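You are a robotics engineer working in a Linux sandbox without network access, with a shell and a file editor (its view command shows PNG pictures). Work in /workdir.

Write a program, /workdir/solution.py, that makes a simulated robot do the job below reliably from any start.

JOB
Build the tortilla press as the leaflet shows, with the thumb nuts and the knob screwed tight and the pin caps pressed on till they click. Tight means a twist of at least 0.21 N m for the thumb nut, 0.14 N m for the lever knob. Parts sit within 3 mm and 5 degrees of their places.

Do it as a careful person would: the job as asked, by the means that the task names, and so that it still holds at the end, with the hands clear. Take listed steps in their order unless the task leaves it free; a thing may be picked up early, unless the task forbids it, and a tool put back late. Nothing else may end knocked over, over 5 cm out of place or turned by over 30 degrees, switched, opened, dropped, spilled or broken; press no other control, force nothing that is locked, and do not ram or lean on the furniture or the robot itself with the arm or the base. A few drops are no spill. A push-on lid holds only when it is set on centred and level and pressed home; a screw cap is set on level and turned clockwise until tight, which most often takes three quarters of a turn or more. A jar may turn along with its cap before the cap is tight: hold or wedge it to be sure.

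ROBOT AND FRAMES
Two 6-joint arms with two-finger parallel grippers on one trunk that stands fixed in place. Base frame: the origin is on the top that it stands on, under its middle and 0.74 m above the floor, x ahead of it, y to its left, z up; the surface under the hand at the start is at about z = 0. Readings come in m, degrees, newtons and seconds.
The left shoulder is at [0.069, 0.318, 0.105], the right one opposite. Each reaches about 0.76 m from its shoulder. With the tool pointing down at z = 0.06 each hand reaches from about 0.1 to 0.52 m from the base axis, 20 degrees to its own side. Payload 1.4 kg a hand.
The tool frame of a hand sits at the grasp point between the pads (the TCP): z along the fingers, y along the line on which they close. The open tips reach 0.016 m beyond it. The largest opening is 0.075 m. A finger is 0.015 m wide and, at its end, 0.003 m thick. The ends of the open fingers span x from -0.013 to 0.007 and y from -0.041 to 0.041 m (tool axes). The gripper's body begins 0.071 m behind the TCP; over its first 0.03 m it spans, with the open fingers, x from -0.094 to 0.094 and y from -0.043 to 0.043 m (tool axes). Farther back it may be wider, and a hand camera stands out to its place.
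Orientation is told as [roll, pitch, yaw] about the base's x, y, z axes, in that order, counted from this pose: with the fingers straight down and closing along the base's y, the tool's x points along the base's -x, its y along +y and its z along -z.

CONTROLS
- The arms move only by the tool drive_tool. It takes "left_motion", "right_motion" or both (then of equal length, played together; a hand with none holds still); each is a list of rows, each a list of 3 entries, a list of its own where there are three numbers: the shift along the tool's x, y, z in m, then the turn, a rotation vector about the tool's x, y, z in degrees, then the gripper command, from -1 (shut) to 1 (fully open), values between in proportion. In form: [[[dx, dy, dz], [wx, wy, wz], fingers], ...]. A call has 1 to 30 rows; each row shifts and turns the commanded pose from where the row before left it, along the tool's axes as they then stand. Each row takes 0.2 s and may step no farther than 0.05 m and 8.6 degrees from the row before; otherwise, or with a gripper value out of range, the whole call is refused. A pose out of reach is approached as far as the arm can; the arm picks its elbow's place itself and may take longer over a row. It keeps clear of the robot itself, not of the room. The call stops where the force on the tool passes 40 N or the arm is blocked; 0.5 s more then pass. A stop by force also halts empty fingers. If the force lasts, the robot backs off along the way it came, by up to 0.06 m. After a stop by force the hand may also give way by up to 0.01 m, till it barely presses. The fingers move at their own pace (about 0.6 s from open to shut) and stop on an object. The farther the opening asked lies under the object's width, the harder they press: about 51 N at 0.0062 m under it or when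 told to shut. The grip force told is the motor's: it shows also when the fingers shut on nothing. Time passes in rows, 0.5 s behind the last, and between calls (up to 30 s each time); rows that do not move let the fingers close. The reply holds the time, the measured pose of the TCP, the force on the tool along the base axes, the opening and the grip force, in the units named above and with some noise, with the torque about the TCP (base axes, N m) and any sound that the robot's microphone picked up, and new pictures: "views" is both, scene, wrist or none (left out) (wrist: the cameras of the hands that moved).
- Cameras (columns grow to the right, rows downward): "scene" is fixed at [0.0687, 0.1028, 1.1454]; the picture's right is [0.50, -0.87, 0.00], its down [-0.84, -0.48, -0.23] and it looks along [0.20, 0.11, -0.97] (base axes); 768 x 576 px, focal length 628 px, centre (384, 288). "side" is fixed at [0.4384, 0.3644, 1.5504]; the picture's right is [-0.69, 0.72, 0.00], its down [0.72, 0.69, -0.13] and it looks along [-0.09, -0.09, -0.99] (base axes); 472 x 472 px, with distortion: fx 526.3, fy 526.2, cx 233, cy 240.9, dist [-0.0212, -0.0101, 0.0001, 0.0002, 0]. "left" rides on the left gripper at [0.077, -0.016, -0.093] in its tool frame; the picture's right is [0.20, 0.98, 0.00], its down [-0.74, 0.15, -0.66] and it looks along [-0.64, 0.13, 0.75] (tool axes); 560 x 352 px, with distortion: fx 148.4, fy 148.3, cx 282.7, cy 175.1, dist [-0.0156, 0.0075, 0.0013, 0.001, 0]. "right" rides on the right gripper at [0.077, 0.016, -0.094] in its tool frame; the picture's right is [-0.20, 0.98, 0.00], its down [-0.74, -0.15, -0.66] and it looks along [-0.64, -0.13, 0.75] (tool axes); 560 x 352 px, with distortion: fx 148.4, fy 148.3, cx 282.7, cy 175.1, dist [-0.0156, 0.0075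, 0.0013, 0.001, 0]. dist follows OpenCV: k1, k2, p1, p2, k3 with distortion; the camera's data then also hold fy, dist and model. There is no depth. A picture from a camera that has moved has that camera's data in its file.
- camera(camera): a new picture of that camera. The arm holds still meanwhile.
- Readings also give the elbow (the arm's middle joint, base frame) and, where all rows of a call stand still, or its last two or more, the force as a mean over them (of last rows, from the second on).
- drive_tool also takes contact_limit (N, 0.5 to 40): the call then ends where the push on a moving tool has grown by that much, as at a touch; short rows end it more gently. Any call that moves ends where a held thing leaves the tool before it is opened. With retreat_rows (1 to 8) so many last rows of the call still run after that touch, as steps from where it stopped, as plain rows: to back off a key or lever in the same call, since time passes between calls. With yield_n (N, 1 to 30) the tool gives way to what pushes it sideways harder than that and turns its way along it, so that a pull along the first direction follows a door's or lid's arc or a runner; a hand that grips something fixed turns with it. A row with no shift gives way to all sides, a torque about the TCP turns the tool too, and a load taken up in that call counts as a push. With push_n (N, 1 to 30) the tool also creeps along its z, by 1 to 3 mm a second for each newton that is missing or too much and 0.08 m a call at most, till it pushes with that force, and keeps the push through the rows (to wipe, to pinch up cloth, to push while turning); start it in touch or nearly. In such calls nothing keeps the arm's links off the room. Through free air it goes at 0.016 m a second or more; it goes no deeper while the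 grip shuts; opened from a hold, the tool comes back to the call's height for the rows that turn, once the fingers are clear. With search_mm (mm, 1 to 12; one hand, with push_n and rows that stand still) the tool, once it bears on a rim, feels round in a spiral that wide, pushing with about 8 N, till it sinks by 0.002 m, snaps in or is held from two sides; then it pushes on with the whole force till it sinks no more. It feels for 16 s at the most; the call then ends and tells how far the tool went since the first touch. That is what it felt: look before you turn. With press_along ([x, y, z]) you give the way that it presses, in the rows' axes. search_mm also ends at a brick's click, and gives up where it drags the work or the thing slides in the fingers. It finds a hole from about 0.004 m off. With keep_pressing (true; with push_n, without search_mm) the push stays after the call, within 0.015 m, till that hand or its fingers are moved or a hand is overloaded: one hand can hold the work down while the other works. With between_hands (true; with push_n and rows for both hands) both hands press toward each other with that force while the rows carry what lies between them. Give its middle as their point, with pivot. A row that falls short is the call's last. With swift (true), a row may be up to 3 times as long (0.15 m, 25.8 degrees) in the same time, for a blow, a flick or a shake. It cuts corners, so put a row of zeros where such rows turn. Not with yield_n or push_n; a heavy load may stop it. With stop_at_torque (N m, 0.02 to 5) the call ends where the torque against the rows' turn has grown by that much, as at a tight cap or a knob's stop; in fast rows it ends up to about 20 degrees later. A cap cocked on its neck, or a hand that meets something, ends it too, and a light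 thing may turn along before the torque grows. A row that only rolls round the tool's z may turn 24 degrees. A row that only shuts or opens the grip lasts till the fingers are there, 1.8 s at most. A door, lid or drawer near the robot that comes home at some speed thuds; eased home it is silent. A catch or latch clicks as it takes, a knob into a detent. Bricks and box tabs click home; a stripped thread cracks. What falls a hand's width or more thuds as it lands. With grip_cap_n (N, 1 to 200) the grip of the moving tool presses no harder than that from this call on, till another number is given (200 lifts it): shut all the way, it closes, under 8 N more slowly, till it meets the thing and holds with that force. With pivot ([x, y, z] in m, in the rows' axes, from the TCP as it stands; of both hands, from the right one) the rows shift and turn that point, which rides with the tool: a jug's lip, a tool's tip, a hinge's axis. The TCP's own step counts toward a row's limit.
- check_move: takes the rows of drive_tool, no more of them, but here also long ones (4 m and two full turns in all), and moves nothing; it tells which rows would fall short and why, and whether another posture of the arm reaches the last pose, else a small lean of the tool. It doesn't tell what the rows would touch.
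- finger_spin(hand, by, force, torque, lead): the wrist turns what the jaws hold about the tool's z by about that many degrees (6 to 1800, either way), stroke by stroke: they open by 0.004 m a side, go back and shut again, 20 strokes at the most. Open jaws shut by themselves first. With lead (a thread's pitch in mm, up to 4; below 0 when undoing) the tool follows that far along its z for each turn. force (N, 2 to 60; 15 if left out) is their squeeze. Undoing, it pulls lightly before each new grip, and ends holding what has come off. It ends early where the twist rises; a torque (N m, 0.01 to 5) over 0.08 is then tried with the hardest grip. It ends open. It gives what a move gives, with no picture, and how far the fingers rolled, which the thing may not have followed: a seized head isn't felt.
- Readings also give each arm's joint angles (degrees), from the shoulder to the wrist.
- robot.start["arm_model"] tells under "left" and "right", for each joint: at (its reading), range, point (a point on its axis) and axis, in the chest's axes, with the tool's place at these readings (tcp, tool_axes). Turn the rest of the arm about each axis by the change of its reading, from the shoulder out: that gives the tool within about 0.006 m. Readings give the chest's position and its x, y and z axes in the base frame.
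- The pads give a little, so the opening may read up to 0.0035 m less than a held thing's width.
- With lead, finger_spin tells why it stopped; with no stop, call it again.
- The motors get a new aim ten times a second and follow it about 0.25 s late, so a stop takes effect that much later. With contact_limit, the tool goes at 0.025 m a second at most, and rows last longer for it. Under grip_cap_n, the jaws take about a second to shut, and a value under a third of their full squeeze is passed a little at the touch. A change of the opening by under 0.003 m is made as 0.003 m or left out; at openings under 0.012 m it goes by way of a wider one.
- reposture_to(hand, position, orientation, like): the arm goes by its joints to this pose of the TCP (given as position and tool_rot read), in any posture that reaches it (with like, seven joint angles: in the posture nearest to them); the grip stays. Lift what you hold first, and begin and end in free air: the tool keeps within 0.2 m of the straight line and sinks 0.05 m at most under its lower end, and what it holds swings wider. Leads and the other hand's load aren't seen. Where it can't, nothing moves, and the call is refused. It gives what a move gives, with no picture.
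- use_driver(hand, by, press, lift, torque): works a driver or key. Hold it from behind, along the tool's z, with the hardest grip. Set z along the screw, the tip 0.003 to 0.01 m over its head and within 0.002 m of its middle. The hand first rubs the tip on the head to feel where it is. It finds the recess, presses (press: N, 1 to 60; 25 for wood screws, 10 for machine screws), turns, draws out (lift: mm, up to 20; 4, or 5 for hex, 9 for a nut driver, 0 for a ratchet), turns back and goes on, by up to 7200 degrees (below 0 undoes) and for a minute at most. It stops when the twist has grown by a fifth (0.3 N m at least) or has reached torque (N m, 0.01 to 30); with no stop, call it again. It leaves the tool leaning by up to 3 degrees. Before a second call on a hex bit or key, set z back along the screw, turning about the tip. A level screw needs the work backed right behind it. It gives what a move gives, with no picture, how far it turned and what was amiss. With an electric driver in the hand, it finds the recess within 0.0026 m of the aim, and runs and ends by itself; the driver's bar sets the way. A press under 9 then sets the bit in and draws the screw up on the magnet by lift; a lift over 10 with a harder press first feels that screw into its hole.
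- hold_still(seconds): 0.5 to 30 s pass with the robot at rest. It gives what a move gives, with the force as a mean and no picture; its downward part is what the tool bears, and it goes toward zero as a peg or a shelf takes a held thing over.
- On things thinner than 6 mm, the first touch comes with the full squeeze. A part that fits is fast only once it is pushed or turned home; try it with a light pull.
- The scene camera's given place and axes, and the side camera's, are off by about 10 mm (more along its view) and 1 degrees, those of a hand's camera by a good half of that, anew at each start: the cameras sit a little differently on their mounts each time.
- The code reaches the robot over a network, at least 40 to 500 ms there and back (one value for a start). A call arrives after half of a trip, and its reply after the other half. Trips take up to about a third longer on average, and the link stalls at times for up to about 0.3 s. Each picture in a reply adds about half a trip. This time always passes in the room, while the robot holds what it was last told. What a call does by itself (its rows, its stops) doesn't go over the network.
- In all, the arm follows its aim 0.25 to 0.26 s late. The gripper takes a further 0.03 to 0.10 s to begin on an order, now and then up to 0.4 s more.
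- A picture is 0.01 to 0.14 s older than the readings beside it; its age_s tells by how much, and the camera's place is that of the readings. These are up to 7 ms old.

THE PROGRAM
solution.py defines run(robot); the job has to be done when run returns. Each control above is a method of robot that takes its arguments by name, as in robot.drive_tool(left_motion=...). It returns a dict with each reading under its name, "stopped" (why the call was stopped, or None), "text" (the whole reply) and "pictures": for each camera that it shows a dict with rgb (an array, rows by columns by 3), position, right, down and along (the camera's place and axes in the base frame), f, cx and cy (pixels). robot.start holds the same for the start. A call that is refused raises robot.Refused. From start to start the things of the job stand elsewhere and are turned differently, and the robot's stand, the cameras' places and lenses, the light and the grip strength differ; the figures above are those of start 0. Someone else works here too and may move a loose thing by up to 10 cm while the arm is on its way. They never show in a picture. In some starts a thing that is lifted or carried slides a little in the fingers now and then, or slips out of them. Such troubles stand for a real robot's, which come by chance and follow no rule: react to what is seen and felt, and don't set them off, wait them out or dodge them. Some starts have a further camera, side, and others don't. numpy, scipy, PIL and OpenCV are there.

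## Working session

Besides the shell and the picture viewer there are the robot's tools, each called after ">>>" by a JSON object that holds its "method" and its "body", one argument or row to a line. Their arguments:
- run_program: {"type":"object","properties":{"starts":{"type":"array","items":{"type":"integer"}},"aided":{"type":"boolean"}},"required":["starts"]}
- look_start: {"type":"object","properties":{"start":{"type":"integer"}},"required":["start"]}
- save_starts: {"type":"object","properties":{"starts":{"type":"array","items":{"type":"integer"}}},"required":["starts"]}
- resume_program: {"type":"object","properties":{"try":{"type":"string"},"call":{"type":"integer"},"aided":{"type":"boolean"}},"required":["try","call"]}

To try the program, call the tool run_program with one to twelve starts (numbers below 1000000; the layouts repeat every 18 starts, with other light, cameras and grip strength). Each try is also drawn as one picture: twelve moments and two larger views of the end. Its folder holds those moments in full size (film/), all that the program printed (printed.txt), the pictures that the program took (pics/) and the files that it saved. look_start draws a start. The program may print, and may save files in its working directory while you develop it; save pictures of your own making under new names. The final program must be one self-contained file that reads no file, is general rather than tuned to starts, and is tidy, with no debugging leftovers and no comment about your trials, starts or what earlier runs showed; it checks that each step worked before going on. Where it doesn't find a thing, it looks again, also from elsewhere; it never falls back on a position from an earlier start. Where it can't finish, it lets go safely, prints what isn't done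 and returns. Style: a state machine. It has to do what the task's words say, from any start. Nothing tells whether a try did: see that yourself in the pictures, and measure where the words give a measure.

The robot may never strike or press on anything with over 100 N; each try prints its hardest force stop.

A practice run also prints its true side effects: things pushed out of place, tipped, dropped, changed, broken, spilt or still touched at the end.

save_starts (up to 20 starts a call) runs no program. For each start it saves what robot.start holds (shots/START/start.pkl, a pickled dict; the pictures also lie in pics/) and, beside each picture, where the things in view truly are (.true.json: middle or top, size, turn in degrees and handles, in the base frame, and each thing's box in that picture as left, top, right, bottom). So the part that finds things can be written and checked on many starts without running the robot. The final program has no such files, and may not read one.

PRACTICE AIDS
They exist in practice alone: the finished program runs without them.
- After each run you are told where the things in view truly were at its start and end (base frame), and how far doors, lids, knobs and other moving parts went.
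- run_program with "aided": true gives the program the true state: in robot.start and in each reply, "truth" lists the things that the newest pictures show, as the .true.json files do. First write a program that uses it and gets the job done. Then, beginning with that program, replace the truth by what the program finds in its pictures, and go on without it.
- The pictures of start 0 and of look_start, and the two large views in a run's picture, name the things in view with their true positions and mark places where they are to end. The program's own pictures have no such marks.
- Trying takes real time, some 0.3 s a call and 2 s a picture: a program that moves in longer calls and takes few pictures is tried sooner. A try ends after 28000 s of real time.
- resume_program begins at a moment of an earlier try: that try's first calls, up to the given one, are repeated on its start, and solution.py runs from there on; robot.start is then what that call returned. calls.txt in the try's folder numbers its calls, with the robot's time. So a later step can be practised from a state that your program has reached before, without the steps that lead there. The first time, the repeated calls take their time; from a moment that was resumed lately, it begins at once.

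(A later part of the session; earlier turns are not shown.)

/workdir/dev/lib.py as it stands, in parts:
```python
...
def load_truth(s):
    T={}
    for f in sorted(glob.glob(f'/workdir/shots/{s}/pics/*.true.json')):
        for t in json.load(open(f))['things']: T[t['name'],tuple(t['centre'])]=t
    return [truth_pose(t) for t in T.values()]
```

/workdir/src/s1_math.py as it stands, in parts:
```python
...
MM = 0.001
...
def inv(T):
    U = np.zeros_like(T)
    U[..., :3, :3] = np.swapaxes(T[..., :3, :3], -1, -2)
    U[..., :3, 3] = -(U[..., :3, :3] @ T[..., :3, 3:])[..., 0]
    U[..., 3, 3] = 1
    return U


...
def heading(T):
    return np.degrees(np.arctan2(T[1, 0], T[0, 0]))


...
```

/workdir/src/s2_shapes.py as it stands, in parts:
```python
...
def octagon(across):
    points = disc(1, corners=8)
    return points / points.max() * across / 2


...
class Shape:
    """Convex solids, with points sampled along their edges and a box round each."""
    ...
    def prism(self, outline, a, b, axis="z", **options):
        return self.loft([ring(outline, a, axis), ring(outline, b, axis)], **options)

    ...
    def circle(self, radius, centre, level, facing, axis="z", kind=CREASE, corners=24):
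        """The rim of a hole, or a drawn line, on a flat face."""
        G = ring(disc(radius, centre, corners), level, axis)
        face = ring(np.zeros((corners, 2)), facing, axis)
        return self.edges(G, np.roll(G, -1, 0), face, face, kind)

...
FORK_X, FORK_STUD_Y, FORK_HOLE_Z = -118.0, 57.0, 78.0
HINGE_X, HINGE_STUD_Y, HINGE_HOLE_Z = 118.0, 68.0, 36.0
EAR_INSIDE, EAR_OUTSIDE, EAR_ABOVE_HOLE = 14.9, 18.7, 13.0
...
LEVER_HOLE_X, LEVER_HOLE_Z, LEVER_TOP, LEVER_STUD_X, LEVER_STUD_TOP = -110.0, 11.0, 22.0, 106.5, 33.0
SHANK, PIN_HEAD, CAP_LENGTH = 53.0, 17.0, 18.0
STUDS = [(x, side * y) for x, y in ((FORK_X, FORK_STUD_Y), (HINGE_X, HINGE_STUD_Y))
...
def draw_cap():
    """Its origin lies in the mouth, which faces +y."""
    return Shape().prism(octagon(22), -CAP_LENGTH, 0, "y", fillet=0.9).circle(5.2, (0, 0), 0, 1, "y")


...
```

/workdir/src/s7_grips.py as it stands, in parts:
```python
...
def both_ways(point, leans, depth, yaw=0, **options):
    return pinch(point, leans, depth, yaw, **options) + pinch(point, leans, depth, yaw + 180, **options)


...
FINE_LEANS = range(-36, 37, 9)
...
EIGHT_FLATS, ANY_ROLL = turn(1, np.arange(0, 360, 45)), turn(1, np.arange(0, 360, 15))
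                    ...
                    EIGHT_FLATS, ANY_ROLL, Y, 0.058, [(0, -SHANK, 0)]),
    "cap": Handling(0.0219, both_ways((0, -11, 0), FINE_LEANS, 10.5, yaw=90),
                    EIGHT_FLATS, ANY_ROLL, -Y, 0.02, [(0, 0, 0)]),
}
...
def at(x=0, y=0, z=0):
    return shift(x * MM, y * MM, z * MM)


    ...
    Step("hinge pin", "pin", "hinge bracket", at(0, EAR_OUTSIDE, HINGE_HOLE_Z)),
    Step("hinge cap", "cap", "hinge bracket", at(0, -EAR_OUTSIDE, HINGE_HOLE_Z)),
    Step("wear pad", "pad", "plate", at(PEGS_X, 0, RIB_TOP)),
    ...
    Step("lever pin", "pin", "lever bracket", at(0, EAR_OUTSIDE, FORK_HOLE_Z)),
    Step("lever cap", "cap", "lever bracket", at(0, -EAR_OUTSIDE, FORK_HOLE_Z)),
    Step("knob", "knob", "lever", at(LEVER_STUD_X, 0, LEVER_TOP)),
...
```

```bash
cd /workdir; cat src/s8_rig.py src/s9_skills.py; cat dev/build.sh dev/hook.py dev/x0.py dev/lib.py dev/truth.py
```

```text
# ---------------------------------------------------------------------------------------------
# Moving and looking
# ---------------------------------------------------------------------------------------------

SHUT = 0.0
STICTION = np.array([0.7, 1.3, 0.9, 1.5, 1.5, 1.5])
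FADING = np.linspace(1, 0, 14) * np.resize((1, -1), 14)
GOOD_FIT = 0.2


def raised(T, height, way=Z):
    return pose(None, way * height) @ T


def quiet_dither(q):
    """A joint wiggle that frees every joint from its friction and moves the TCP least."""
    wiggles = grid(*[(1, -1)] * 6) * STICTION
    motion = wiggles @ body_jacobian(q).T * (1, 1, 1, 0.03, 0.03, 0.03)
    return wiggles[norm(motion).argmin()]


class Rig:
    """The robot and what it believes about the room."""

    def __init__(self, robot):
        self.robot, self.reply = robot, robot.start
        self.belief = Belief()
        self.arms = [Arm(self.belief, name, robot.start) for name in SIDES]
        self.things = []

    def other(self, arm):
        return self.arms[arm is self.arms[0]]

    def space(self, arm, opening=None, without=(), carrying=True):
        other = self.other(arm)
        solids = [(t.shape, t.pose) for t in self.things if t is not arm.held and t not in without]
        load = (arm.held.shape, arm.held.local) if arm.held and carrying else None
        opening = arm.width if opening is None else opening
        return Space(arm, opening, solids, other.balls(other.q, other.width), load)

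    def call(self, control, **arguments):
        try:
            self.reply = getattr(self.robot, control)(**arguments)
        except self.robot.Refused as refusal:
            raise Trouble(f"{control} was refused: {refusal}")
        for arm in self.arms:
            arm.take_reading(self.reply)
        return self.reply

    def drive(self, plans, **options):
        """Plays (aim, opening) lists, one for each arm given. Tells why it stopped, if it did."""
        count = max(map(len, plans.values()))
        for first in range(0, count, 30):
            motions = {}
            for arm, plan in plans.items():
                rows = motions[arm.name + "_motion"] = []
                for i in range(first, min(first + 30, count)):
                    aim, arm.opening = plan[min(i, len(plan) - 1)]
                    step = untwist(inv(arm.as_read(arm.aim)) @ arm.as_read(aim))
                    rows.append([step[:3].tolist(), (step[3:] / DEG).tolist(),
                                 float(np.clip(2 * arm.opening / FULL_OPENING - 1, -1, 1))])
                    arm.aim = aim
            stopped = self.call("drive_tool", **motions, **options)["stopped"]
            if stopped:
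                for arm in plans:
                    arm.aim, arm.aim_known = arm.q, False
                return stopped
        return None

    def rows_through(self, arm, qs, stride, opening=None, start=None):
        """A plan through joint angles in steps of at most stride (m), from the present aim."""
        plan, last = [], arm.aim if start is None else start
        for q in qs:
            fine = np.linspace(last, arm.command(q), 9)
            tools = chain(fine)[-1]
            steps = np.array([apart(a, b) for a, b in zip(tools, tools[1:])]).max(0) * 8
            count = int(np.ceil(max(steps[0] / stride, steps[1] / min(8.2, stride * 400), 1e-6)))
            plan += [(aim, arm.opening if opening is None else opening)
                     for aim in np.linspace(last, fine[-1], count + 1)[1:]]
            last = fine[-1]
        return plan

    def reach(self, arm, T):
        q = arm.solve(T)
        if not np.all(arm.slack(q) > -1):
            raise Trouble(f"the {arm.name} hand cannot reach there")
        return q

    def line(self, arm, T):
        """Joint angles along the straight way from where the hand is to T."""
        count = 1 + int(apart(arm.hand.pose, T)[0] / 0.015)
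        return self.reach(arm, between(arm.hand.pose, T, np.arange(1, count + 1) / count))

    def slide(self, arm, T, stride=0.01, **options):
        return self.drive({arm: self.rows_through(arm, self.line(arm, T), stride)}, **options)

    def set_fingers(self, arm, opening):
        if self.drive({arm: [(arm.aim, opening)] * 2}):
            raise Trouble("the fingers were stopped")

    def resume_aim(self, arm):
        """Tells the arm a pose outright, so that the relative rows start from a known one."""
        q = arm.command(arm.q)
        T = arm.as_read(q)
        angles = Rotation.from_matrix((T @ DOWN)[:3, :3]).as_euler("xyz", degrees=True)
        self.call("reposture_to", hand=arm.name, position=T[:3, 3].tolist(), orientation=angles.tolist(),
                  like=list(self.reply[arm.name + "_joint angles"]))
        arm.aim, arm.aim_known = q, True

    def travel(self, arm, q, opening=None):
        """Goes to joint angles through free air; the fingers change on the way."""
        if not arm.aim_known:
            self.resume_aim(arm)
        space = self.space(arm, None if opening is None else max(opening, arm.width))
        path = space.route(arm.q, q)
        if path is None:
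            raise Trouble(f"no free way for the {arm.name} arm")
        plan, last = [], arm.aim
        for a, b in zip(path, path[1:]):
            pieces = np.linspace(a, b, 2 + int(norm((b - a) * JOINT_PACE) / 22))
            gaps = space.clearance(np.linspace(a, b, 3 * len(pieces) - 2))
            for i, piece in enumerate(pieces[1:]):
                stride = np.clip(0.012 + gaps[3 * i:3 * i + 4].min(), 0.015, 0.035 if arm.held else 0.048)
                plan += self.rows_through(arm, [piece], stride, opening, last)
                last = plan[-1][0]
        stopped = self.drive({arm: plan})
        if stopped:
            raise Trouble(f"the {arm.name} arm was stopped: {stopped}")

    def miss(self, arm, T):
        """How far the hand is from T; with a part in it, how far across its way that part's keys are."""
        if arm.held is None:
            return max(apart(arm.hand.pose, T)[0], apart(arm.hand.pose, T)[1] * 0.5 * MM)
        how, error = HANDLING[arm.held.kind], inv(T @ arm.held.local) @ arm.held.pose
        keys = np.array(how.keys) * MM
        misses = (apply(error, keys) - keys) * (1 - 0.7 * np.abs(how.way))
        return max(norm(misses).max(), apart(arm.hand.pose, T)[1] * 0.5 * MM)

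    def settle(self, arm, T, tolerance, tries=5):
        """Brings the hand to rest at T nearby, wiggling the joints out of their friction."""
        q = self.reach(arm, T)
        for _ in range(tries):
            if self.miss(arm, T) < tolerance:
                return True
            wiggle = quiet_dither(q)
            plan = self.rows_through(arm, self.line(arm, T), 0.01)[:-1]
            if self.drive({arm: plan + [(arm.command(q) + wiggle * share, arm.opening) for share in FADING]}):
                raise Trouble(f"the {arm.name} hand met something")
            arm.bias = np.clip(arm.bias + 0.8 * (q - arm.q), -4, 4)
        return self.miss(arm, T) < tolerance

    def screen(self, viewer, but=()):
        """A test for which points, given in a camera's frame, are hidden from it or nearly so."""
        into = inv(viewer.pose)
        solids = [(t.shape, into @ t.pose) for t in self.things if t not in but] + [(STAND, into)]
        centres, radii = [], []
        for arm in self.arms:
            own = arm.camera is viewer
            balls = arm.balls(arm.q, arm.width)
            centres.append(apply(into, balls[0][:LINK_BALL_COUNT if own else None]))
            radii.append(balls[1][:LINK_BALL_COUNT if own else None])
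            if own and arm.hand not in but:
                hand = into @ arm.hand.pose
                solids += [(FINGERS[s], hand @ shift(y=s * arm.width / 2)) for s in (-1, 1)] + [(PALM, hand)]
        centres, radii = np.vstack(centres), np.concatenate(radii)
        solids = [(shape, inv(T), apply(T, shape.middle), shape.radius + 0.002) for shape, T in solids]

        def hidden(points):
            far = norm(points)
            along = np.clip(points @ centres.T / far[:, None], 0, far[:, None])
            mask = ((centres ** 2).sum(1) - 2 * along * (points @ centres.T) / far[:, None] + along ** 2
                    < radii ** 2).any(1)
            for shape, U, middle, radius in solids:
                ahead = points @ middle / far
                near = ~mask & (middle @ middle - ahead ** 2 < radius ** 2) & (ahead - radius < far)
                if near.any():
                    mask[near] = shape.hides(U[:3, 3], apply(U, points[near]), 1 * MM)
            return mask
        return hidden

    def leeway(self, thing):
        """How a thing may have moved unnoticed: in the fingers, or where it stands loose."""
        for arm in self.arms:
            if arm.held is thing:
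                swing = 4 if thing.shape.radius > 0.03 else 0.3
                return thing.looseness((2.5, 0.2, 2.5), (0.4, swing, 0.4), arm.hand.pose @ shift(z=0.008))
        return thing.looseness((2, 2, 0.1), (0.05, 0.05, 1.5)) if thing.parent is None else None

    def observe(self, picture, viewer, thing, leeway=None):
        """Fits a thing, with all that is fitted to it, where it is expected; believes a good fit."""
        members = [thing] + [t for t in self.things if t.parent is thing]
        shape = thing.shape
        if len(members) > 1:
            shape = Shape()
            for member in members:
                shape.join(member.shape, inv(thing.pose) @ member.pose)
            shape.done()
        T, _, prior = self.belief.relation(viewer, thing)
        hidden = self.screen(viewer, members)
        fit = fit_shape(picture, shape, T, prior, hidden)
        moved = None if leeway is None else fit_shape(picture, shape, T, prior + leeway, hidden)
        if moved and moved.score > GOOD_FIT and moved.size > 25:
            gain = (moved.score - (fit.score if fit else 0) - 0.01) * moved.size
            if gain > 3 and evidence(moved, prior + leeway) > evidence(moved, prior) + 2:
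                thing.blur(leeway)
                fit = moved
        if fit is None or fit.score < GOOD_FIT or fit.size < 15:
            return None
        self.belief.absorb(viewer, thing, fit)
        return fit

    def picture(self, camera):
        return Picture(self.robot.camera(camera=camera)["pictures"][camera])

    def wrist_picture(self, arm):
        """A picture from a hand's camera; the first ones also tell how the camera sits."""
        picture = self.picture(arm.name)
        if arm.finger_fits < 5 and arm.held is None:
            T, _, prior = self.belief.relation(arm.camera, arm.hand)
            fit = fit_shape(picture, draw_finger_lines(arm.side, arm.width), T, prior,
                            self.screen(arm.camera, [arm.hand]))
            if fit and fit.score > 0.35:
                self.belief.absorb(arm.camera, arm.hand, fit)
                arm.finger_fits += 1
        return picture

    def look(self, arm, *wanted, others=0):
        """Measures the wanted things, and some others in view; tells those of the wanted it saw."""
        picture = self.wrist_picture(arm)
        into = inv(arm.camera.pose)
        points = {t: apply(into, t.centre) for t in self.things if t not in wanted and t.parent is None}
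        shown = [t for t, point in points.items() if picture.shows(point, picture.project(point))]
        shown.sort(key=lambda t: norm(points[t]) - 1.5 * t.shape.radius)
        seen = []
        for thing in sorted([*wanted, *shown[:others]], key=lambda t: (t.kind == "leaflet", -t.shape.radius)):
            if self.observe(picture, arm.camera, thing, self.leeway(thing) if thing in wanted else None):
                seen.append(thing)
        return [thing for thing in wanted if thing in seen]


# ---------------------------------------------------------------------------------------------
# Picking and placing
# ---------------------------------------------------------------------------------------------

HOVER = 0.035
WIDE, NARROW = 0.014, 0.007
THREAD_RUN, THREAD_PITCH = 0.006, 0.001
PARKED = np.array([50, -10, -10, 70, 0, 0])
Choice = namedtuple("Choice", "cost arm thing grip goal")


class Hands(Rig):
    def park(self, arm):
        q = PARKED * (arm.side, 1, 1, 1, 1, 1)
        if np.abs(arm.q - q).max() > 8:
            self.travel(arm, q)

    def view(self, arm, point, height, heading_wanted=0):
        """Brings a hand's camera over a point, well clear of everything."""
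        space = self.space(arm)
        options = grid(np.arange(0, 360, 20), (0, -15, -30, -45), (0, 0.04, 0.08))
        poses = (shift(*point[:2], height) @ turn(2, options[:, 0]) @ twist(np.outer(options[:, 2], (-1, 0, 0, 0, 0, 0)))
                 @ turn(1, options[:, 1]) @ DOWN)
        qs = arm.solve(poses)
        good = np.flatnonzero(arm.slack(qs) > 4)
        good = good[space.clearance(qs[good]) > 0.03]
        if not len(good):
            return False
        costs = np.abs(qs[good, 5] - heading_wanted) / 60 + np.abs(options[good, 1]) / 30 + options[good, 2] / 0.08
        self.travel(arm, qs[good[costs.argmin()]])
        return True

    def choose(self, things, goal, arms):
        """The cheapest arm, thing and grip that take one of things straight to goal."""
        choices = []
        for thing, arm in itertools.product(things, arms):
            how = HANDLING[thing.kind]
            space = self.space(arm, how.width + WIDE, without=[thing])
            space.other = None
            picks, pick_costs = rate_grips(space, thing.kind, thing.pose, how.turns, Z, HOVER)
            space.opening = how.width + NARROW
            if thing.kind in ("nut", "knob"):
                puts, put_costs, _ = rate_strokes(space, thing.kind, goal, how.travel)
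            else:
                way = goal[:3, :3] @ how.way
                puts, put_costs = rate_grips(space, thing.kind, goal, how.seat_turns, way, how.travel)
            costs = pick_costs + put_costs + [grip.cost for grip in how.grips]
            best = costs.argmin()
            if np.isfinite(costs[best]):
                grip = inv(thing.pose) @ picks[best]
                choices.append(Choice(costs[best], arm, thing, grip, inv(goal) @ puts[best] @ inv(grip)))
        return min(choices, default=None, key=lambda choice: choice.cost)

    def pick(self, arm, thing, grip):
        width = HANDLING[thing.kind].width
        self.travel(arm, self.reach(arm, raised(thing.pose @ grip, HOVER)), width + WIDE)
        if not self.look(arm, thing, others=3):
            raise Trouble(f"the {thing.kind} is not where it was")
        self.settle(arm, raised(thing.pose @ grip, HOVER * 0.8), 2 * MM, tries=2)
        self.look(arm, thing)
        self.slide(arm, raised(thing.pose @ grip, 0.003))
        self.settle(arm, thing.pose @ grip, 1 * MM, tries=3)
        self.set_fingers(arm, SHUT)
        if not -0.005 < arm.width - width < 0.003:
            raise Trouble(f"the fingers closed to {arm.width:.4f} on the {thing.kind}")
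< truncated lines 306-312 >
...rm, thing)

    def holding_at(self, arm, T):
        return T @ inv(arm.held.local)

    def align(self, arm, anchor, seat, tolerance, *guides):
        """Looks and corrects until the held part stands at seat in anchor's frame."""
        for _ in range(3):
            self.look(arm, arm.held, anchor, *guides)
            T = self.holding_at(arm, anchor.pose @ seat)
            if self.miss(arm, T) < tolerance:
                return
            self.settle(arm, T, tolerance, tries=3)

    def ease(self, arm, T, rows=14):
        """Moves straight to T under a fading wiggle; tells how far short the hand stays."""
        start = arm.hand.pose
        qs = self.reach(arm, between(start, T, np.minimum(np.arange(1, rows + 5) / rows, 1)))
        shares = np.r_[np.resize((0.45, -0.45), rows), 0.35, -0.25, 0.12, 0]
        wiggle = quiet_dither(qs[0])
        self.drive({arm: [(arm.command(q) + wiggle * share, arm.opening) for q, share in zip(qs, shares)]})
        return (T - arm.hand.pose)[:3, 3] @ unit((T - start)[:3, 3])

    def shove(self, arm, T, way, most, enough=1 * MM):
        """Works the hand along way to T, pushing up to most (N) where it sticks; tells what is left."""
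        force, left = 0.0, (T - arm.hand.pose)[:3, 3] @ way
        while left > enough and force <= most:
            q = self.reach(arm, raised(T, min(0.012 - left, 0.002), way))
            wiggle, aims = quiet_dither(q), np.linspace(arm.aim, arm.command(q, force * way), 6)[1:]
            aims = np.vstack([aims, aims[-1:], aims[-1:], aims[-1:]])
            shares = (0.4, -0.4, 0.4, -0.4, 0.4, -0.3, 0.15, 0)
            if self.drive({arm: [(aim + wiggle * share, arm.opening) for aim, share in zip(aims, shares)]}):
                break
            before, left = left, (T - arm.hand.pose)[:3, 3] @ way
            force = force + 1.5 if before - left < 0.003 else max(force - 1, 0) if before - left > 0.008 else force
        return left

    def let_go(self, arm, parent, gap=NARROW):
        thing = arm.held
        thing.hand_to(parent)
        arm.held, arm.joints.load = None, []
        aim = arm.command(arm.q)
        self.drive({arm: self.rows_through(arm, [arm.q], 0.01) + [(aim, SHUT)]
                    + [(aim, HANDLING[thing.kind].width + gap)] * 2})



    def press_together(self, pushes):
        """Pushes each hand along its way, harder and harder, until a snap is heard."""
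        stands = {arm: arm.q for arm in pushes}

        def lean_in(force, rows):
            aims = {arm: arm.command(stands[arm], way * force) for arm, way in pushes.items()}
            return self.drive({arm: [(aim, arm.opening) for aim in np.linspace(arm.aim, aims[arm], rows + 1)[1:]]
                               + [(aims[arm], arm.opening)] * 2 for arm in pushes})

        snapped = False
        for force in (5, 10, 13, 15, 17, 19, 21):
            stopped = lean_in(force, 4)
            snapped = "snap" in self.reply["text"]
            if stopped or snapped:
                break
        lean_in(0, 8)
        return snapped or "snap" in self.reply["text"]

    def swing(self, arm, axis, grip, start, end, stride, opening):
        """A plan that turns the hand about the z of axis from one angle to another."""
        angles = np.linspace(start, end, 1 + int(np.ceil(abs(end - start) / stride)))[1:]
        return [(arm.command(q), opening) for q in self.reach(arm, axis @ turn(2, angles) @ grip)]

    def screw(self, arm, axis, grip, sweep, tight):
        """Screws down the part in the hand; axis is its seat, turned as it is at a stroke's start."""
        opening = arm.width + WIDE
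        turned = angle = 0.0

        def stroke(stride, length, **options):
            nonlocal turned, angle
            T = raised(axis, max(THREAD_RUN - turned / 360 * THREAD_PITCH, 0) - 0.5 * MM)
            if angle < -sweep + length / 2:
                back = self.swing(arm, raised(T, 1 * MM), grip, angle, 0, 18, opening)
                self.drive({arm: [(arm.aim, opening)] * 2 + back}, swift=True)
                angle = 0.0
            plan = self.swing(arm, T, grip, angle, max(angle - length, -sweep), stride, SHUT)
            stopped = self.drive({arm: [(arm.aim, SHUT)] + plan}, swift=stride > 8, **options)
            done = (angle - heading(inv(axis) @ arm.hand.pose @ inv(grip)) + 30) % 360 - 30
            turned, angle = turned + done, angle - done
            L('STROKE',round(done),round(turned),stopped); truth_report(self,'knob','nut')
            return stopped, done

        while turned < 3600 and not stroke(15, sweep, stop_at_torque=0.25, grip_cap_n=18)[0]:
            pass
        for _ in range(8):
            stopped, done = stroke(2, 56, stop_at_torque=tight, grip_cap_n=200)
            if stopped and done < 12:
                return turned
        raise Trouble("it does not get tight")
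#!/bin/bash
# usage: build.sh [dev files...]  -> solution.py = src + hook + dev files ; no args = final
cd /workdir
cat src/s*.py > solution.py
if [ $# -gt 0 ]; then cat dev/truth.py dev/hook.py >> solution.py; for f in "$@"; do cat dev/$f >> solution.py; done; fi
python -m py_compile solution.py && wc -l solution.py

# ======================= development hook =======================
import os,sys,pickle,time,glob
np.set_printoptions(precision=2,suppress=True,linewidth=200)
_LOG=open('log.txt','w') if 'runs' in os.getcwd() else sys.stdout
DEV=dict(calls=0,pic=0,last=None,im=None,t=0)
def L(*a):
    print(f"[{DEV['calls']} {DEV['t']:.0f}s]",*a,file=_LOG); _LOG.flush()
def mmdeg(T): d=untwist(T); return np.r_[d[:3]/MM,d[3:]/DEG]
_call=Rig.call
def call(self,control,**kw):
    DEV['calls']+=1
    r=_call(self,control,**kw); DEV['t']=r['t']
    if control!='camera':
        s=control
        for a in self.arms:
            if a.name+'_motion' in kw or kw.get('hand')==a.name:
                s+=f" {a.name[0]} n={len(kw.get(a.name+'_motion',[]))} p={a.hand.pose[:3,3]/MM} lag={(a.as_read(a.q)[:3,3]-a.as_read(a.aim-(a.command(a.q)-a.q))[:3,3])/MM} dq={a.q-a.aim} F={r[a.name+'_wrist_force']} M={r[a.name+'_wrist_torque']} w={a.width/MM:.1f}/{r[a.name+'_finger_force']}"
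                with open('joints.txt','a') as f: print(a.name,len(kw.get(a.name+'_motion',[])),-sum(f[2][2] for f in a.joints.load)/9.81,int(a.aim_known),*a.q,*a.aim,*r[a.name+'_wrist_force'],*r[a.name+'_wrist_torque'],file=f)
        extra=[l for l in r['text'].split('\n') if not l.startswith(('left_','right_','left joints allow','right joints allow','t:','chest','stops so far'))]
        L(s,{k:v for k,v in kw.items() if 'motion' not in k and control!='reposture_to'} or '',r['stopped'] or '',' | '.join(extra)[:300])
    return r
Rig.call=call
_picture=Rig.picture
def picture(self,camera):
    DEV['calls']+=1; r=self.robot.camera(camera=camera); p=Picture(r['pictures'][camera])
    with open(f"view{DEV['calls']:04d}.pkl",'wb') as f: pickle.dump(dict(camera=camera,data={k:v for k,v in r['pictures'][camera].items() if k!='rgb'},truth=r.get('truth'),arms={a.name:(a.q,a.width,a.camera.pose,a.hand.pose,a.held and self.things.index(a.held)) for a in self.arms},things=[(t.kind,t.pose,t.parent is not None) for t in self.things]),f)
    DEV['truth']=r.get('truth')
    for a in self.arms:
        if a.name==camera:
            seat=inv(a.as_read(a.q))@p.stated_pose; d=mmdeg(DEV.setdefault(camera,seat)@inv(seat))
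            L('picture',camera)
    return p
Rig.picture=picture
def _flush():
    if DEV['im'] is not None: cv2.imwrite(DEV['name'],DEV['im'][...,::-1],[cv2.IMWRITE_JPEG_QUALITY,88])
_observe=Rig.observe
_fit_shape=fit_shape
def fit_shape(*a):
    f=_fit_shape(*a); DEV.setdefault('fits',[]).append(f); DEV['args']=a; return f
def observe(self,picture,viewer,thing,*a,**k):
    before=inv(viewer.pose)@thing.pose; t0=time.process_time(); DEV['fits']=[]
    fit=_observe(self,picture,viewer,thing,*a,**k); raw=fit or DEV['fits'][0]; _,shape,_,_,hidden=DEV['args']
    T=inv(viewer.pose)@thing.pose
    if DEV['last'] is not picture:
        DEV['last']=picture; DEV['im']=cv2.resize(picture.rgb,None,fx=2,fy=2,interpolation=cv2.INTER_CUBIC); DEV['name']=f"ov{DEV['calls']:04d}_{picture.size[0]}.jpg"
    U=T if fit or not raw else before@twist(raw.offset)
    i,_=picture.outline(shape,U,hidden,gap=2)
    for u in picture.project(apply(U,shape.rounded(i,inv(U)[:3,3]))): cv2.circle(DEV['im'],(int((u[0]*2+.5)*8),int((u[1]*2+.5)*8)),5,(0,255,0) if fit else (255,0,255),-1,cv2.LINE_AA,3)
    _flush()
    P=self.belief.relation(viewer,thing)[2]
    L('   see',thing.kind,('OK' if fit is DEV['fits'][0] else 'MOVED') if fit else 'NO',' '.join(f'{r.score:.2f}/{r.size:.0f}' if r else '-' for r in DEV['fits']),'d',mmdeg(inv(before)@U).round(1),'sd',np.sqrt(np.diag(P))/np.r_[[MM]*3,[DEG]*3],f'{time.process_time()-t0:.2f}s')
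    return fit
Rig.observe=observe
def aided_things(rig,leaflet=None):
    for t in rig.robot.start['truth']:
        k,T=truth_pose(t)
        if k!='leaflet': add_thing(rig,k,T)
    if leaflet: add_thing(rig,'leaflet',shift(*leaflet[:2])@turn(2,leaflet[2])@shift(-0.0965)@turn(1,27),8)
def add_thing(rig,k,T,mm=2):
    th=Thing(rig.belief,k,T,spread(0.01,0.01)); th.blur(th.looseness((mm,mm,0.15),(0.05,0.05,mm*0.6))); rig.things.append(th); return th
def truth_report(rig,*kinds):
    for t in rig.reply.get('truth',[]):
        k,T=truth_pose(t)
        if k in kinds: L('TRUTH',{a:b for a,b in t.items() if a not in('box',)})
class _P(pickle.Pickler):
    def persistent_id(self,o):
        if o is DEV.get('robot'): return 'robot'
        if isinstance(o,type) and globals().get(o.__name__) is o and o.__module__==__name__: return 'class:'+o.__name__
        return None
class _U(pickle.Unpickler):
    def persistent_load(self,i): return DEV['robot'] if i=='robot' else globals()[i[6:]]
def checkpoint(obj,rig,tag=''):
    rig.call('hold_still',seconds=0.5); DEV['robot']=rig.robot; keep=rig.reply; rig.reply={k:v for k,v in keep.items() if k!='pictures'}
    with open(f"cp{DEV['calls']:04d}_{DEV['t']:.2f}.pkl",'wb') as f: _P(f).dump((DEV['calls'],obj))
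    rig.reply=keep; L('CHECKPOINT',tag)
def restore(robot):
    if robot.start['t']<0.5: return None
    DEV['robot']=robot; start=os.getcwd().split('_')[-1]
    files=sorted(f for f in glob.glob(f"/workdir/runs/*_{start}/cp*.pkl") if abs(float(f.split('_')[-1][:-4])-robot.start['t'])<0.011)
    DEV['calls'],obj=_U(open(files[-1],'rb')).load(); [setattr(a.joints,'load',[]) for a in obj.arms if not isinstance(a.joints.load,list)]; L('restored',files[-1]); return obj
_drive=Rig.drive
def drive(self,plans,**o):
    q0={a:(a.q.copy(),a.aim.copy()) for a in plans}
    st=_drive(self,plans,**o)
    if st and 'torque' not in st:
        for a,p in plans.items():
            L('PLAN from',q0[a][0].round(1),'now',a.q.round(1)); [L('  row',i+1,x[0].round(1),(a.as_read(x[0])[:3,3]/MM).round(0)) for i,x in enumerate(p[:30])]
    return st
Rig.drive=drive

LF={'4':(0.625,0.03,-89+90),'13':(0.645,0.064,0)}
def setup(robot):
    rig=Hands(robot); aided_things(rig,LF[os.getcwd().split('start')[-1]])
    base=next(t for t in rig.things if t.kind=='base'); rig.fitted={'base':base}
    for arm in rig.arms:
        rig.view(arm,np.array([0.3,0.3*arm.side]),0.13); rig.look(arm,others=6)
        rig.view(arm,base.centre+(0,0.12*arm.side,0),0.13,60); rig.look(arm,others=6)
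        rig.view(arm,base.centre+(0,0.12*arm.side,0),0.13,-60); rig.look(arm,others=6)
        L(arm.name,'foot',mmdeg(inv(arm.mount)@arm.foot.pose),'offs',arm.joints.offsets,'cam',arm.camera.local[:3,3]/MM)
        rig.park(arm)
    return rig
def loose(rig,kind): return [t for t in rig.things if t.kind==kind and t.parent is None]
STEP={s.name:s for s in LEAFLET}
def fetch(rig,name,arms=None,park=True):
    step=STEP[name]; how=HANDLING[step.kind]; anchor=rig.fitted[step.anchor]; seat=step.seat
    c=rig.choose(loose(rig,step.kind),anchor.pose@seat,arms or rig.arms); arm=c.arm; L('CHOICE',name,arm.name,c.cost,mmdeg(c.grip),mmdeg(c.goal))
    if park: rig.park(rig.other(arm))
    rig.pick(arm,c.thing,c.grip)
    hover=pose(None,how.way*how.travel)@seat@c.goal
    if step.kind=='plate':
        rig.travel(arm,rig.reach(arm,rig.holding_at(arm,anchor.pose@shift(0,0.07*arm.side,0.025)@hover))); rig.look(arm,c.thing,anchor)
    rig.travel(arm,rig.reach(arm,rig.holding_at(arm,anchor.pose@hover)))
    rig.fitted[name]=c.thing
    return arm,c.thing,anchor,seat@c.goal,hover
def set_down(rig,name,over=0.002,**kw):
    arm,thing,anchor,seat,hover=fetch(rig,name,**kw); base=rig.fitted['base']; how=HANDLING[thing.kind]
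    rig.align(arm,anchor,hover,0.7*MM,*([base] if anchor is not base else []))
    rig.job=(arm,thing,anchor,seat); checkpoint(rig,rig,name+' hover')
    if how.way is Z: L('SHORT',rig.ease(arm,rig.holding_at(arm,anchor.pose@pose(None,-how.way*over)@seat),int(how.travel/0.002)+3)/MM-over/MM)
    else: L('SHORT',rig.shove(arm,rig.holding_at(arm,anchor.pose@seat),-anchor.pose[:3,:3]@how.way,5 if thing.kind=='pin' else 0.5)/MM)
    rig.look(arm,thing,base); L('IN PLACE',mmdeg(inv(anchor.pose@seat)@thing.pose)); truth_report(rig,thing.kind)
    return arm,thing,anchor,seat
def leave(rig,arm,thing,anchor,seat,snap=False):
    base=rig.fitted['base']; rig.let_go(arm,base); thing.blur(thing.looseness(0.7,0.5)); base.blur(base.looseness((0.3,0.3,0.01),(0.01,0.01,0.1)))
    if snap: thing.put(base,inv(base.pose)@anchor.pose@seat@(turn(2,180) if seat[0,0]<0 else shift()),spread((0.4,0.4,0.1),(0.1,0.1,0.3)))
    rig.slide(arm,raised(arm.hand.pose,0.03)); rig.look(arm,thing,base); L('LEFT',mmdeg(inv(anchor.pose@seat)@thing.pose)); truth_report(rig,thing.kind,'base')
import os,pickle,json,sys,time,glob
os.environ['OMP_NUM_THREADS']='1'
exec(compile(''.join(open(f).read() for f in sorted(glob.glob('/workdir/src/s*.py'))),'/workdir/tmp/all.py','exec'))
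open('/workdir/tmp/all.py','w').write(''.join(open(f).read() for f in sorted(glob.glob('/workdir/src/s*.py'))))
from viz import *
np.set_printoptions(precision=4,suppress=True,linewidth=170)
exec(open('/workdir/dev/truth.py').read())
def load_start(s): return pickle.load(open(f'/workdir/shots/{s}/start.pkl','rb'))
def load_truth(s):
    T={}
    for f in sorted(glob.glob(f'/workdir/shots/{s}/pics/*.true.json')):
        for t in json.load(open(f))['things']: T[t['name'],tuple(t['centre'])]=t
    return [truth_pose(t) for t in T.values()]
TRUTH_KINDS={'press base':('base',90),'hinge bracket':('hinge',90),'lever bracket':('fork',90),'pressing plate':('plate',90),'press lever':('lever',90),'wear pad':('pad',0),'thumb nut':('nut',0),'lever knob':('knob',0),'pin cap':('cap',29),'pivot pin':('pin',-34),'pin rest':('rest',90),'tortilla press leaflet':('leaflet',90)}
def truth_pose(t):
    key,dy=TRUTH_KINDS[t['name']]; c=np.array(t['centre'],float); R=turn(2,t['yaw']+dy)
    if key=='leaflet': return key,shift(c[0],c[1])@R@shift(-0.0965)@turn(1,27)
    p=c-R[:3,:3]@SHAPES[key].middle; p[2]={'pin':0.0112,'cap':0.0111}.get(key,0)
    return key,pose(R[:3,:3],p)
```

```bash
cd /workdir; sed -n 62,80p src/s9_skills.py; cat dev/x14.py; cat dev/t_pm.py; cat dev/viz.py; ls runs | tail -20; ls shots/4 shots/4/pics
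```

```text
        self.settle(arm, thing.pose @ grip, 1 * MM, tries=3)
        self.set_fingers(arm, SHUT)
        if not -0.005 < arm.width - width < 0.003:
            raise Trouble(f"the fingers closed to {arm.width:.4f} on the {thing.kind}")
        slip = untwist(inv(arm.hand.pose) @ thing.pose @ grip) * (1, 0, 1, 0, 1, 0)
        thing.put(arm.hand, twist(slip) @ inv(grip), spread(0.01, 0.01))
        thing.blur(thing.looseness((0.8, 0.3, 0.6), (0.7, 1.5, 0.7), arm.hand.pose @ shift(z=0.008)))
        centre = apply(thing.local, CENTRES_OF_MASS.get(thing.kind, thing.shape.middle))
        arm.held, arm.joints.load = thing, [(6, centre, MASSES[thing.kind] * GRAVITY)]
        self.slide(arm, raised(arm.hand.pose, HOVER))
        self.look(arm, thing)

    def holding_at(self, arm, T):
        return T @ inv(arm.held.local)

    def align(self, arm, anchor, seat, tolerance, *guides):
        """Looks and corrects until the held part stands at seat in anchor's frame."""
        for _ in range(3):
            self.look(arm, arm.held, anchor, *guides)
def run(robot):
    rig=Hands(robot); rec=[('start',robot.start)]
    def go(qs):
        rig.drive({a:rig.rows_through(a,[q],0.045,0.075) for a,q in zip(rig.arms,qs)}); rec.append(('move',rig.reply))
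    for a in rig.arms: rig.resume_aim(a)
    H=np.array([0,0,-5,85,0,0.]); S=np.eye(6)[0]; R=np.eye(6)[5]
    go([H+S*a.q[0] for a in rig.arms])
    for s,rolls in((65,(0,110,-110)),(0,(-110,0,110)),(-65,(110,-110,0))):
        for r in rolls:
            go([H+S*s+R*r]*2)
            for c in ['left','right']+(['scene']+(['side'] if 'side' in robot.start['pictures'] else []) if r==0 else []):
                rec.append((c,robot.camera(camera=c)))
    pickle.dump(rec,open('rec.pkl','wb'))
from lib import *
rows=[]
for s,idx in((14,None),(6,None),(12,None)):
    rec=pickle.load(open(f'/workdir/runs/029_start{s}/rec.pkl','rb')); ps=[(c,r) for c,r in rec if c in('scene','left','right')]
    row=[]
    for c,r in (ps[2],ps[9]):
        p=Picture(r['pictures'][c]); m=p.paints
        vis=np.dstack([m['table']*.5+m['white'],m['wood']*.5+m['white']+m['brass']*.3,np.maximum(m['red'],m['wood']*.5)+m['white']]).clip(0,1)*255
        for im in (p.rgb[...,::-1],vis.astype(np.uint8)): row.append(cv2.resize(im,(int(im.shape[1]*300/im.shape[0]),300),interpolation=cv2.INTER_AREA))
    rows.append(np.hstack(row))
w=max(r.shape[1] for r in rows); cv2.imwrite('/workdir/tmp/a.png',np.vstack([np.pad(r,((0,0),(0,w-r.shape[1]),(0,0))) for r in rows]))
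import cv2,numpy as np
def zoom(im,x0,y0,x1,y1,k,gamma=1.0,grid=20):
    c=cv2.resize(im[y0:y1,x0:x1],None,fx=k,fy=k,interpolation=cv2.INTER_CUBIC)
    if gamma!=1: c=(255*(c/255.)**gamma).astype(np.uint8)
    if grid:
        for x in range((x0//grid+1)*grid,x1,grid):
            X=int((x-x0+.5)*k-.5); cv2.line(c,(X,0),(X,8),(0,255,255),1); cv2.putText(c,str(x),(X-12,20),0,0.4,(0,255,255),1)
            for y in range((y0//grid+1)*grid,y1,grid): cv2.circle(c,(X,int((y-y0+.5)*k-.5)),1,(0,255,255),-1)
        for y in range((y0//grid+1)*grid,y1,grid):
            Y=int((y-y0+.5)*k-.5); cv2.line(c,(0,Y),(8,Y),(0,255,255),1); cv2.putText(c,str(y),(10,Y+4),0,0.4,(0,255,255),1)
    return c
def tile(ims,n):
    H=max(i.shape[0] for i in ims);W=max(i.shape[1] for i in ims)
    ims=[cv2.copyMakeBorder(i,0,H-i.shape[0],0,W-i.shape[1],cv2.BORDER_CONSTANT) for i in ims]
    while len(ims)%n: ims.append(ims[0]*0)
    return np.vstack([np.hstack(ims[i:i+n]) for i in range(0,len(ims),n)])
018_start13
019_start13
020_start13
021_start13
021_start4
022_start4
023_start4
024_start13
025_start13
026_start13
027_start13
028_start13
029_start1
029_start12
029_start14
029_start15
029_start2
029_start4
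029_start6
029_start8
shots/4:
pics
start.pkl

shots/4/pics:
000_left.json
000_left.png
000_left.true.json
000_right.json
000_right.png
000_right.true.json
000_scene.json
000_scene.png
000_scene.true.json
000_side.json
000_side.png
000_side.true.json
```

```bash
cd /workdir; export OMP_NUM_THREADS=1; python - <<'E'
import cv2,numpy as np
ims=[cv2.resize(cv2.imread(f'shots/{s}/pics/000_scene.png'),(384,288),interpolation=cv2.INTER_AREA) for s in range(18)]
for s,i in enumerate(ims): cv2.putText(i,str(s),(5,20),0,0.7,(0,255,255),2)
ims+= [ims[0]*0]*2
cv2.imwrite('tmp/a.png',np.vstack([np.hstack(ims[i:i+5]) for i in range(0,20,5)]))
E
```

```text
(no output)
```

View /workdir/tmp/a.png

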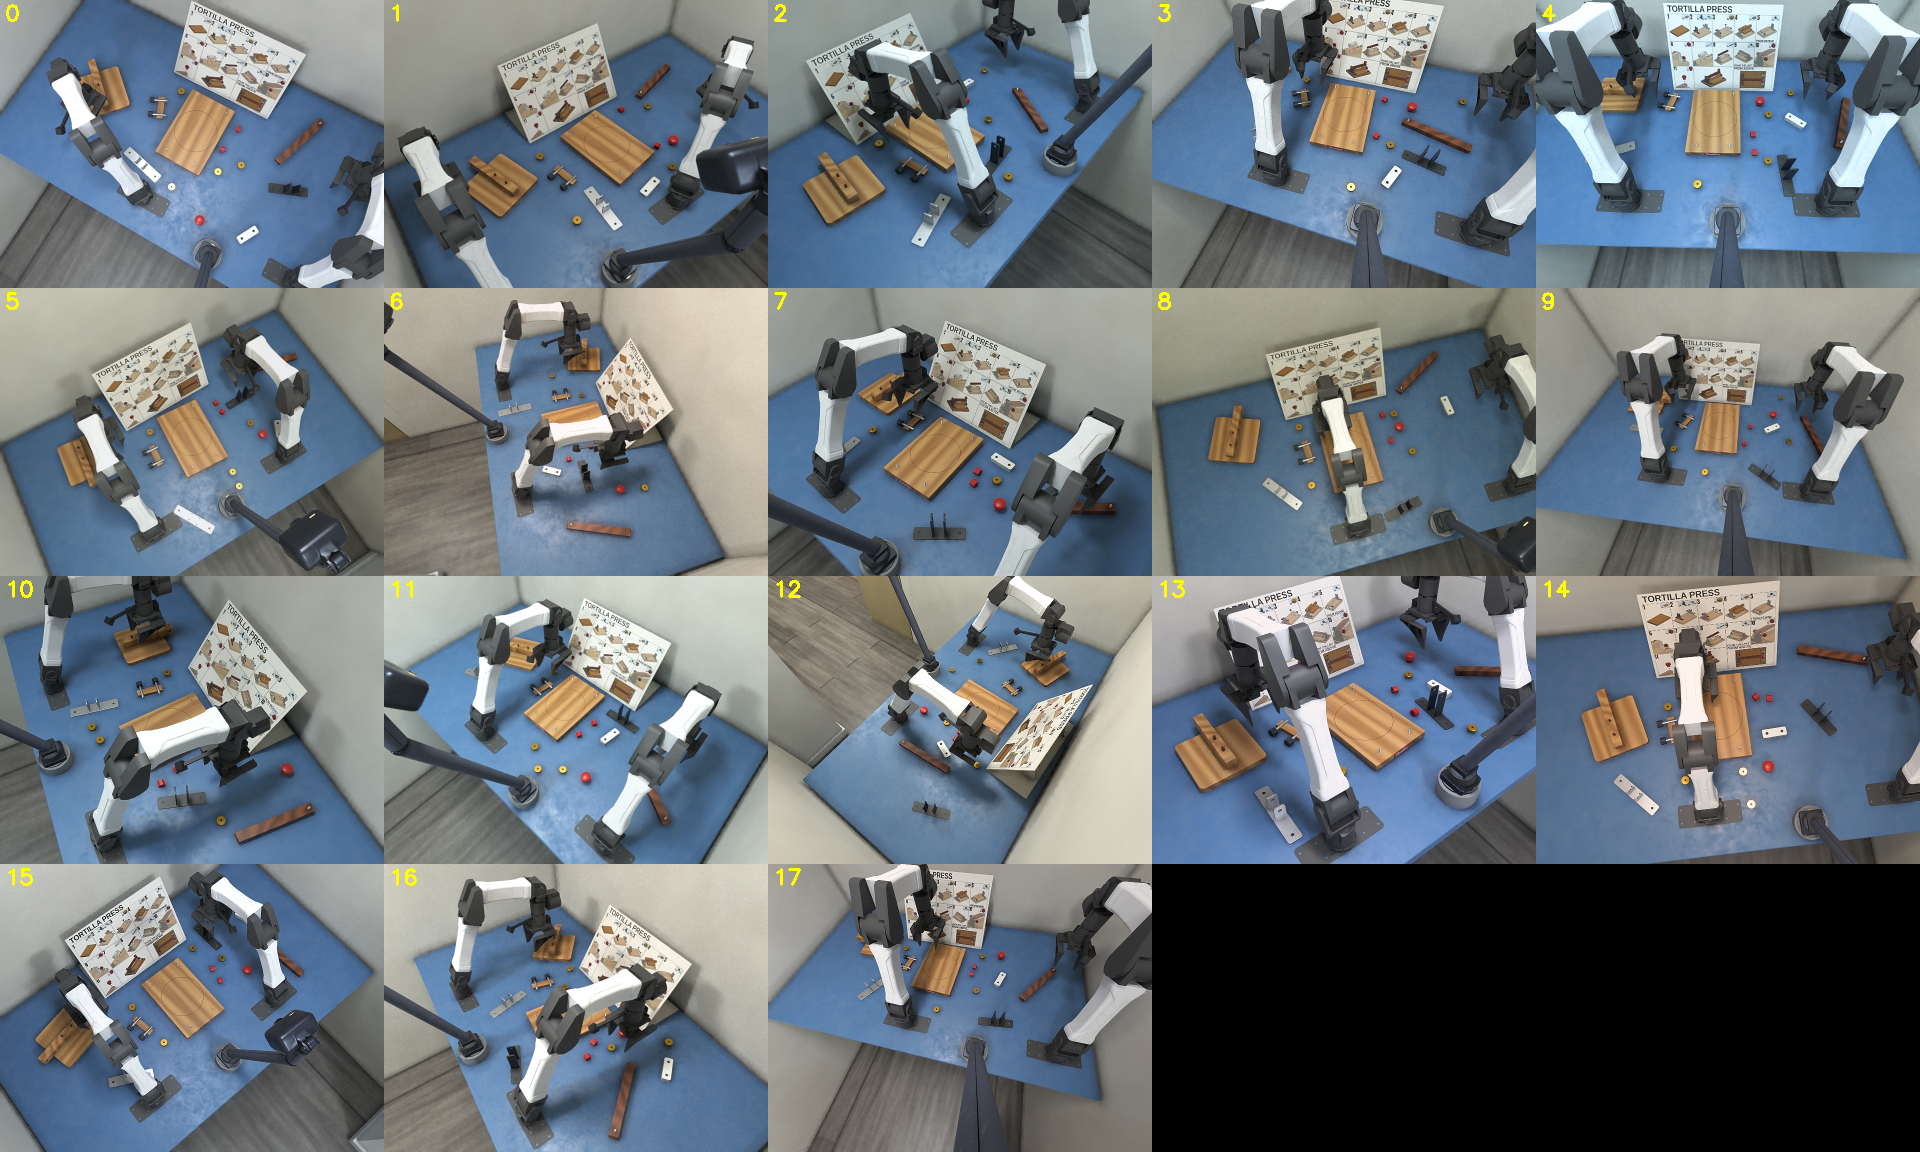

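```bash
cd /workdir; export OMP_NUM_THREADS=1
python - <<'E'
import re
def sub(f,a,b):
    s=open(f).read(); assert a in s,(f,a); open(f,'w').write(s.replace(a,b))
sub('src/s2_shapes.py','''    """Its origin lies in the mouth, which faces +y."""
    return Shape().prism(octagon(22), -CAP_LENGTH, 0, "y", fillet=0.9).circle(5.2, (0, 0), 0, 1, "y")''',
'''    """Its mouth faces +y."""
    shape = Shape().prism(octagon(22), -CAP_HALF, CAP_HALF, "y", fillet=0.9)
    return shape.circle(5.2, (0, 0), CAP_HALF, 1, "y")''')
sub('src/s2_shapes.py','SHANK, PIN_HEAD, CAP_LENGTH = 53.0, 17.0, 18.0','SHANK, PIN_HEAD, CAP_HALF = 53.0, 17.0, 9.0')
sub('src/s7_grips.py','''both_ways((0, -11, 0), FINE_LEANS, 10.5, yaw=90),
                    EIGHT_FLATS, ANY_ROLL, -Y, 0.02, [(0, 0, 0)]),''','''both_ways((0, -2, 0), FINE_LEANS, 10.5, yaw=90),
                    EIGHT_FLATS, ANY_ROLL, -Y, 0.02, [(0, CAP_HALF, 0)]),''')
sub('src/s7_grips.py','at(0, -EAR_OUTSIDE, HINGE_HOLE_Z)','at(0, -EAR_OUTSIDE - CAP_HALF, HINGE_HOLE_Z)')
sub('src/s7_grips.py','at(0, -EAR_OUTSIDE, FORK_HOLE_Z)','at(0, -EAR_OUTSIDE - CAP_HALF, FORK_HOLE_Z)')
E
cd dev; python - <<'E'
from lib import *
for s in range(18):
    T=load_truth(s); r=[t for k,t in T if k=='rest']; b=[t for k,t in T if k=='base'][0]
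    print(s,len(T),'base',(b[:2,3]/MM).round(),round(heading(b)),[ (np.r_[(inv(r[0])@t)[:2,3]/MM,heading(inv(r[0])@t)]).round().tolist() for k,t in T if k=='pin'] if r else None, 'x',[round(f(t[0,3] for k,t in T),2) for f in (min,max)],'y',[round(f(t[1,3] for k,t in T),2) for f in (min,max)])
E
```

```text
0 16 base [370. 250.] -1 [[-30.0, 28.0, -0.0], [30.0, 29.0, -0.0]] x [np.float64(0.09), np.float64(0.53)] y [np.float64(-0.16), np.float64(0.65)]
1 16 base [ 366. -252.] 9 [[-29.0, 29.0, 0.0], [31.0, 29.0, 0.0]] x [np.float64(0.13), np.float64(0.52)] y [np.float64(-0.64), np.float64(0.14)]
2 16 base [382. 164.] 1 [[-31.0, 29.0, 0.0], [30.0, 29.0, 0.0]] x [np.float64(0.08), np.float64(0.57)] y [np.float64(-0.25), np.float64(0.5)]
3 16 base [350. 158.] 3 [[-30.0, 29.0, 0.0], [30.0, 29.0, 0.0]] x [np.float64(0.09), np.float64(0.55)] y [np.float64(-0.27), np.float64(0.58)]
4 16 base [365.  55.] 0 [[-30.0, 28.0, 0.0], [30.0, 29.0, 0.0]] x [np.float64(0.11), np.float64(0.52)] y [np.float64(-0.43), np.float64(0.46)]
5 16 base [319.  -4.] -2 [[-31.0, 29.0, -0.0], [29.0, 30.0, -0.0]] x [np.float64(0.03), np.float64(0.46)] y [np.float64(-0.5), np.float64(0.42)]
6 16 base [365. -45.] 0 [[-29.0, 29.0, -1.0], [31.0, 30.0, -1.0]] x [np.float64(0.1), np.float64(0.56)] y [np.float64(-0.53), np.float64(0.37)]
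7 16 base [355. 138.] 3 [[-30.0, 29.0, 0.0], [29.0, 29.0, 0.0]] x [np.float64(0.16), np.float64(0.5)] y [np.float64(-0.3), np.float64(0.54)]
8 16 base [349. 255.] 0 [[-29.0, 30.0, 0.0], [31.0, 29.0, 0.0]] x [np.float64(0.09), np.float64(0.61)] y [np.float64(-0.18), np.float64(0.67)]
9 16 base [329.  97.] 1 [[-30.0, 28.0, -1.0], [30.0, 29.0, -1.0]] x [np.float64(0.09), np.float64(0.58)] y [np.float64(-0.37), np.float64(0.51)]
10 16 base [366. -62.] 3 [[-31.0, 30.0, -1.0], [30.0, 29.0, -1.0]] x [np.float64(0.14), np.float64(0.63)] y [np.float64(-0.47), np.float64(0.37)]
11 16 base [365. 155.] 0 [[-30.0, 29.0, -1.0], [30.0, 30.0, -1.0]] x [np.float64(0.09), np.float64(0.47)] y [np.float64(-0.31), np.float64(0.56)]
12 16 base [342. -45.] -3 [[-30.0, 29.0, -0.0], [30.0, 30.0, -0.0]] x [np.float64(0.09), np.float64(0.48)] y [np.float64(-0.54), np.float64(0.36)]
13 16 base [311.  42.] 6 [[-30.0, 29.0, -1.0], [30.0, 29.0, -1.0]] x [np.float64(0.12), np.float64(0.51)] y [np.float64(-0.46), np.float64(0.42)]
14 16 base [369. 242.] 0 [[-30.0, 29.0, -0.0], [30.0, 28.0, -0.0]] x [np.float64(0.07), np.float64(0.55)] y [np.float64(-0.18), np.float64(0.59)]
15 16 base [300. -23.] 0 [[-30.0, 29.0, 0.0], [29.0, 29.0, 0.0]] x [np.float64(0.18), np.float64(0.46)] y [np.float64(-0.46), np.float64(0.41)]
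16 16 base [362. -66.] -5 [[-29.0, 29.0, -1.0], [30.0, 29.0, -1.0]] x [np.float64(0.1), np.float64(0.59)] y [np.float64(-0.43), np.float64(0.33)]
17 16 base [361. 238.] -3 [[-30.0, 29.0, -1.0], [31.0, 28.0, -1.0]] x [np.float64(0.14), np.float64(0.5)] y [np.float64(-0.24), np.float64(0.6)]
```

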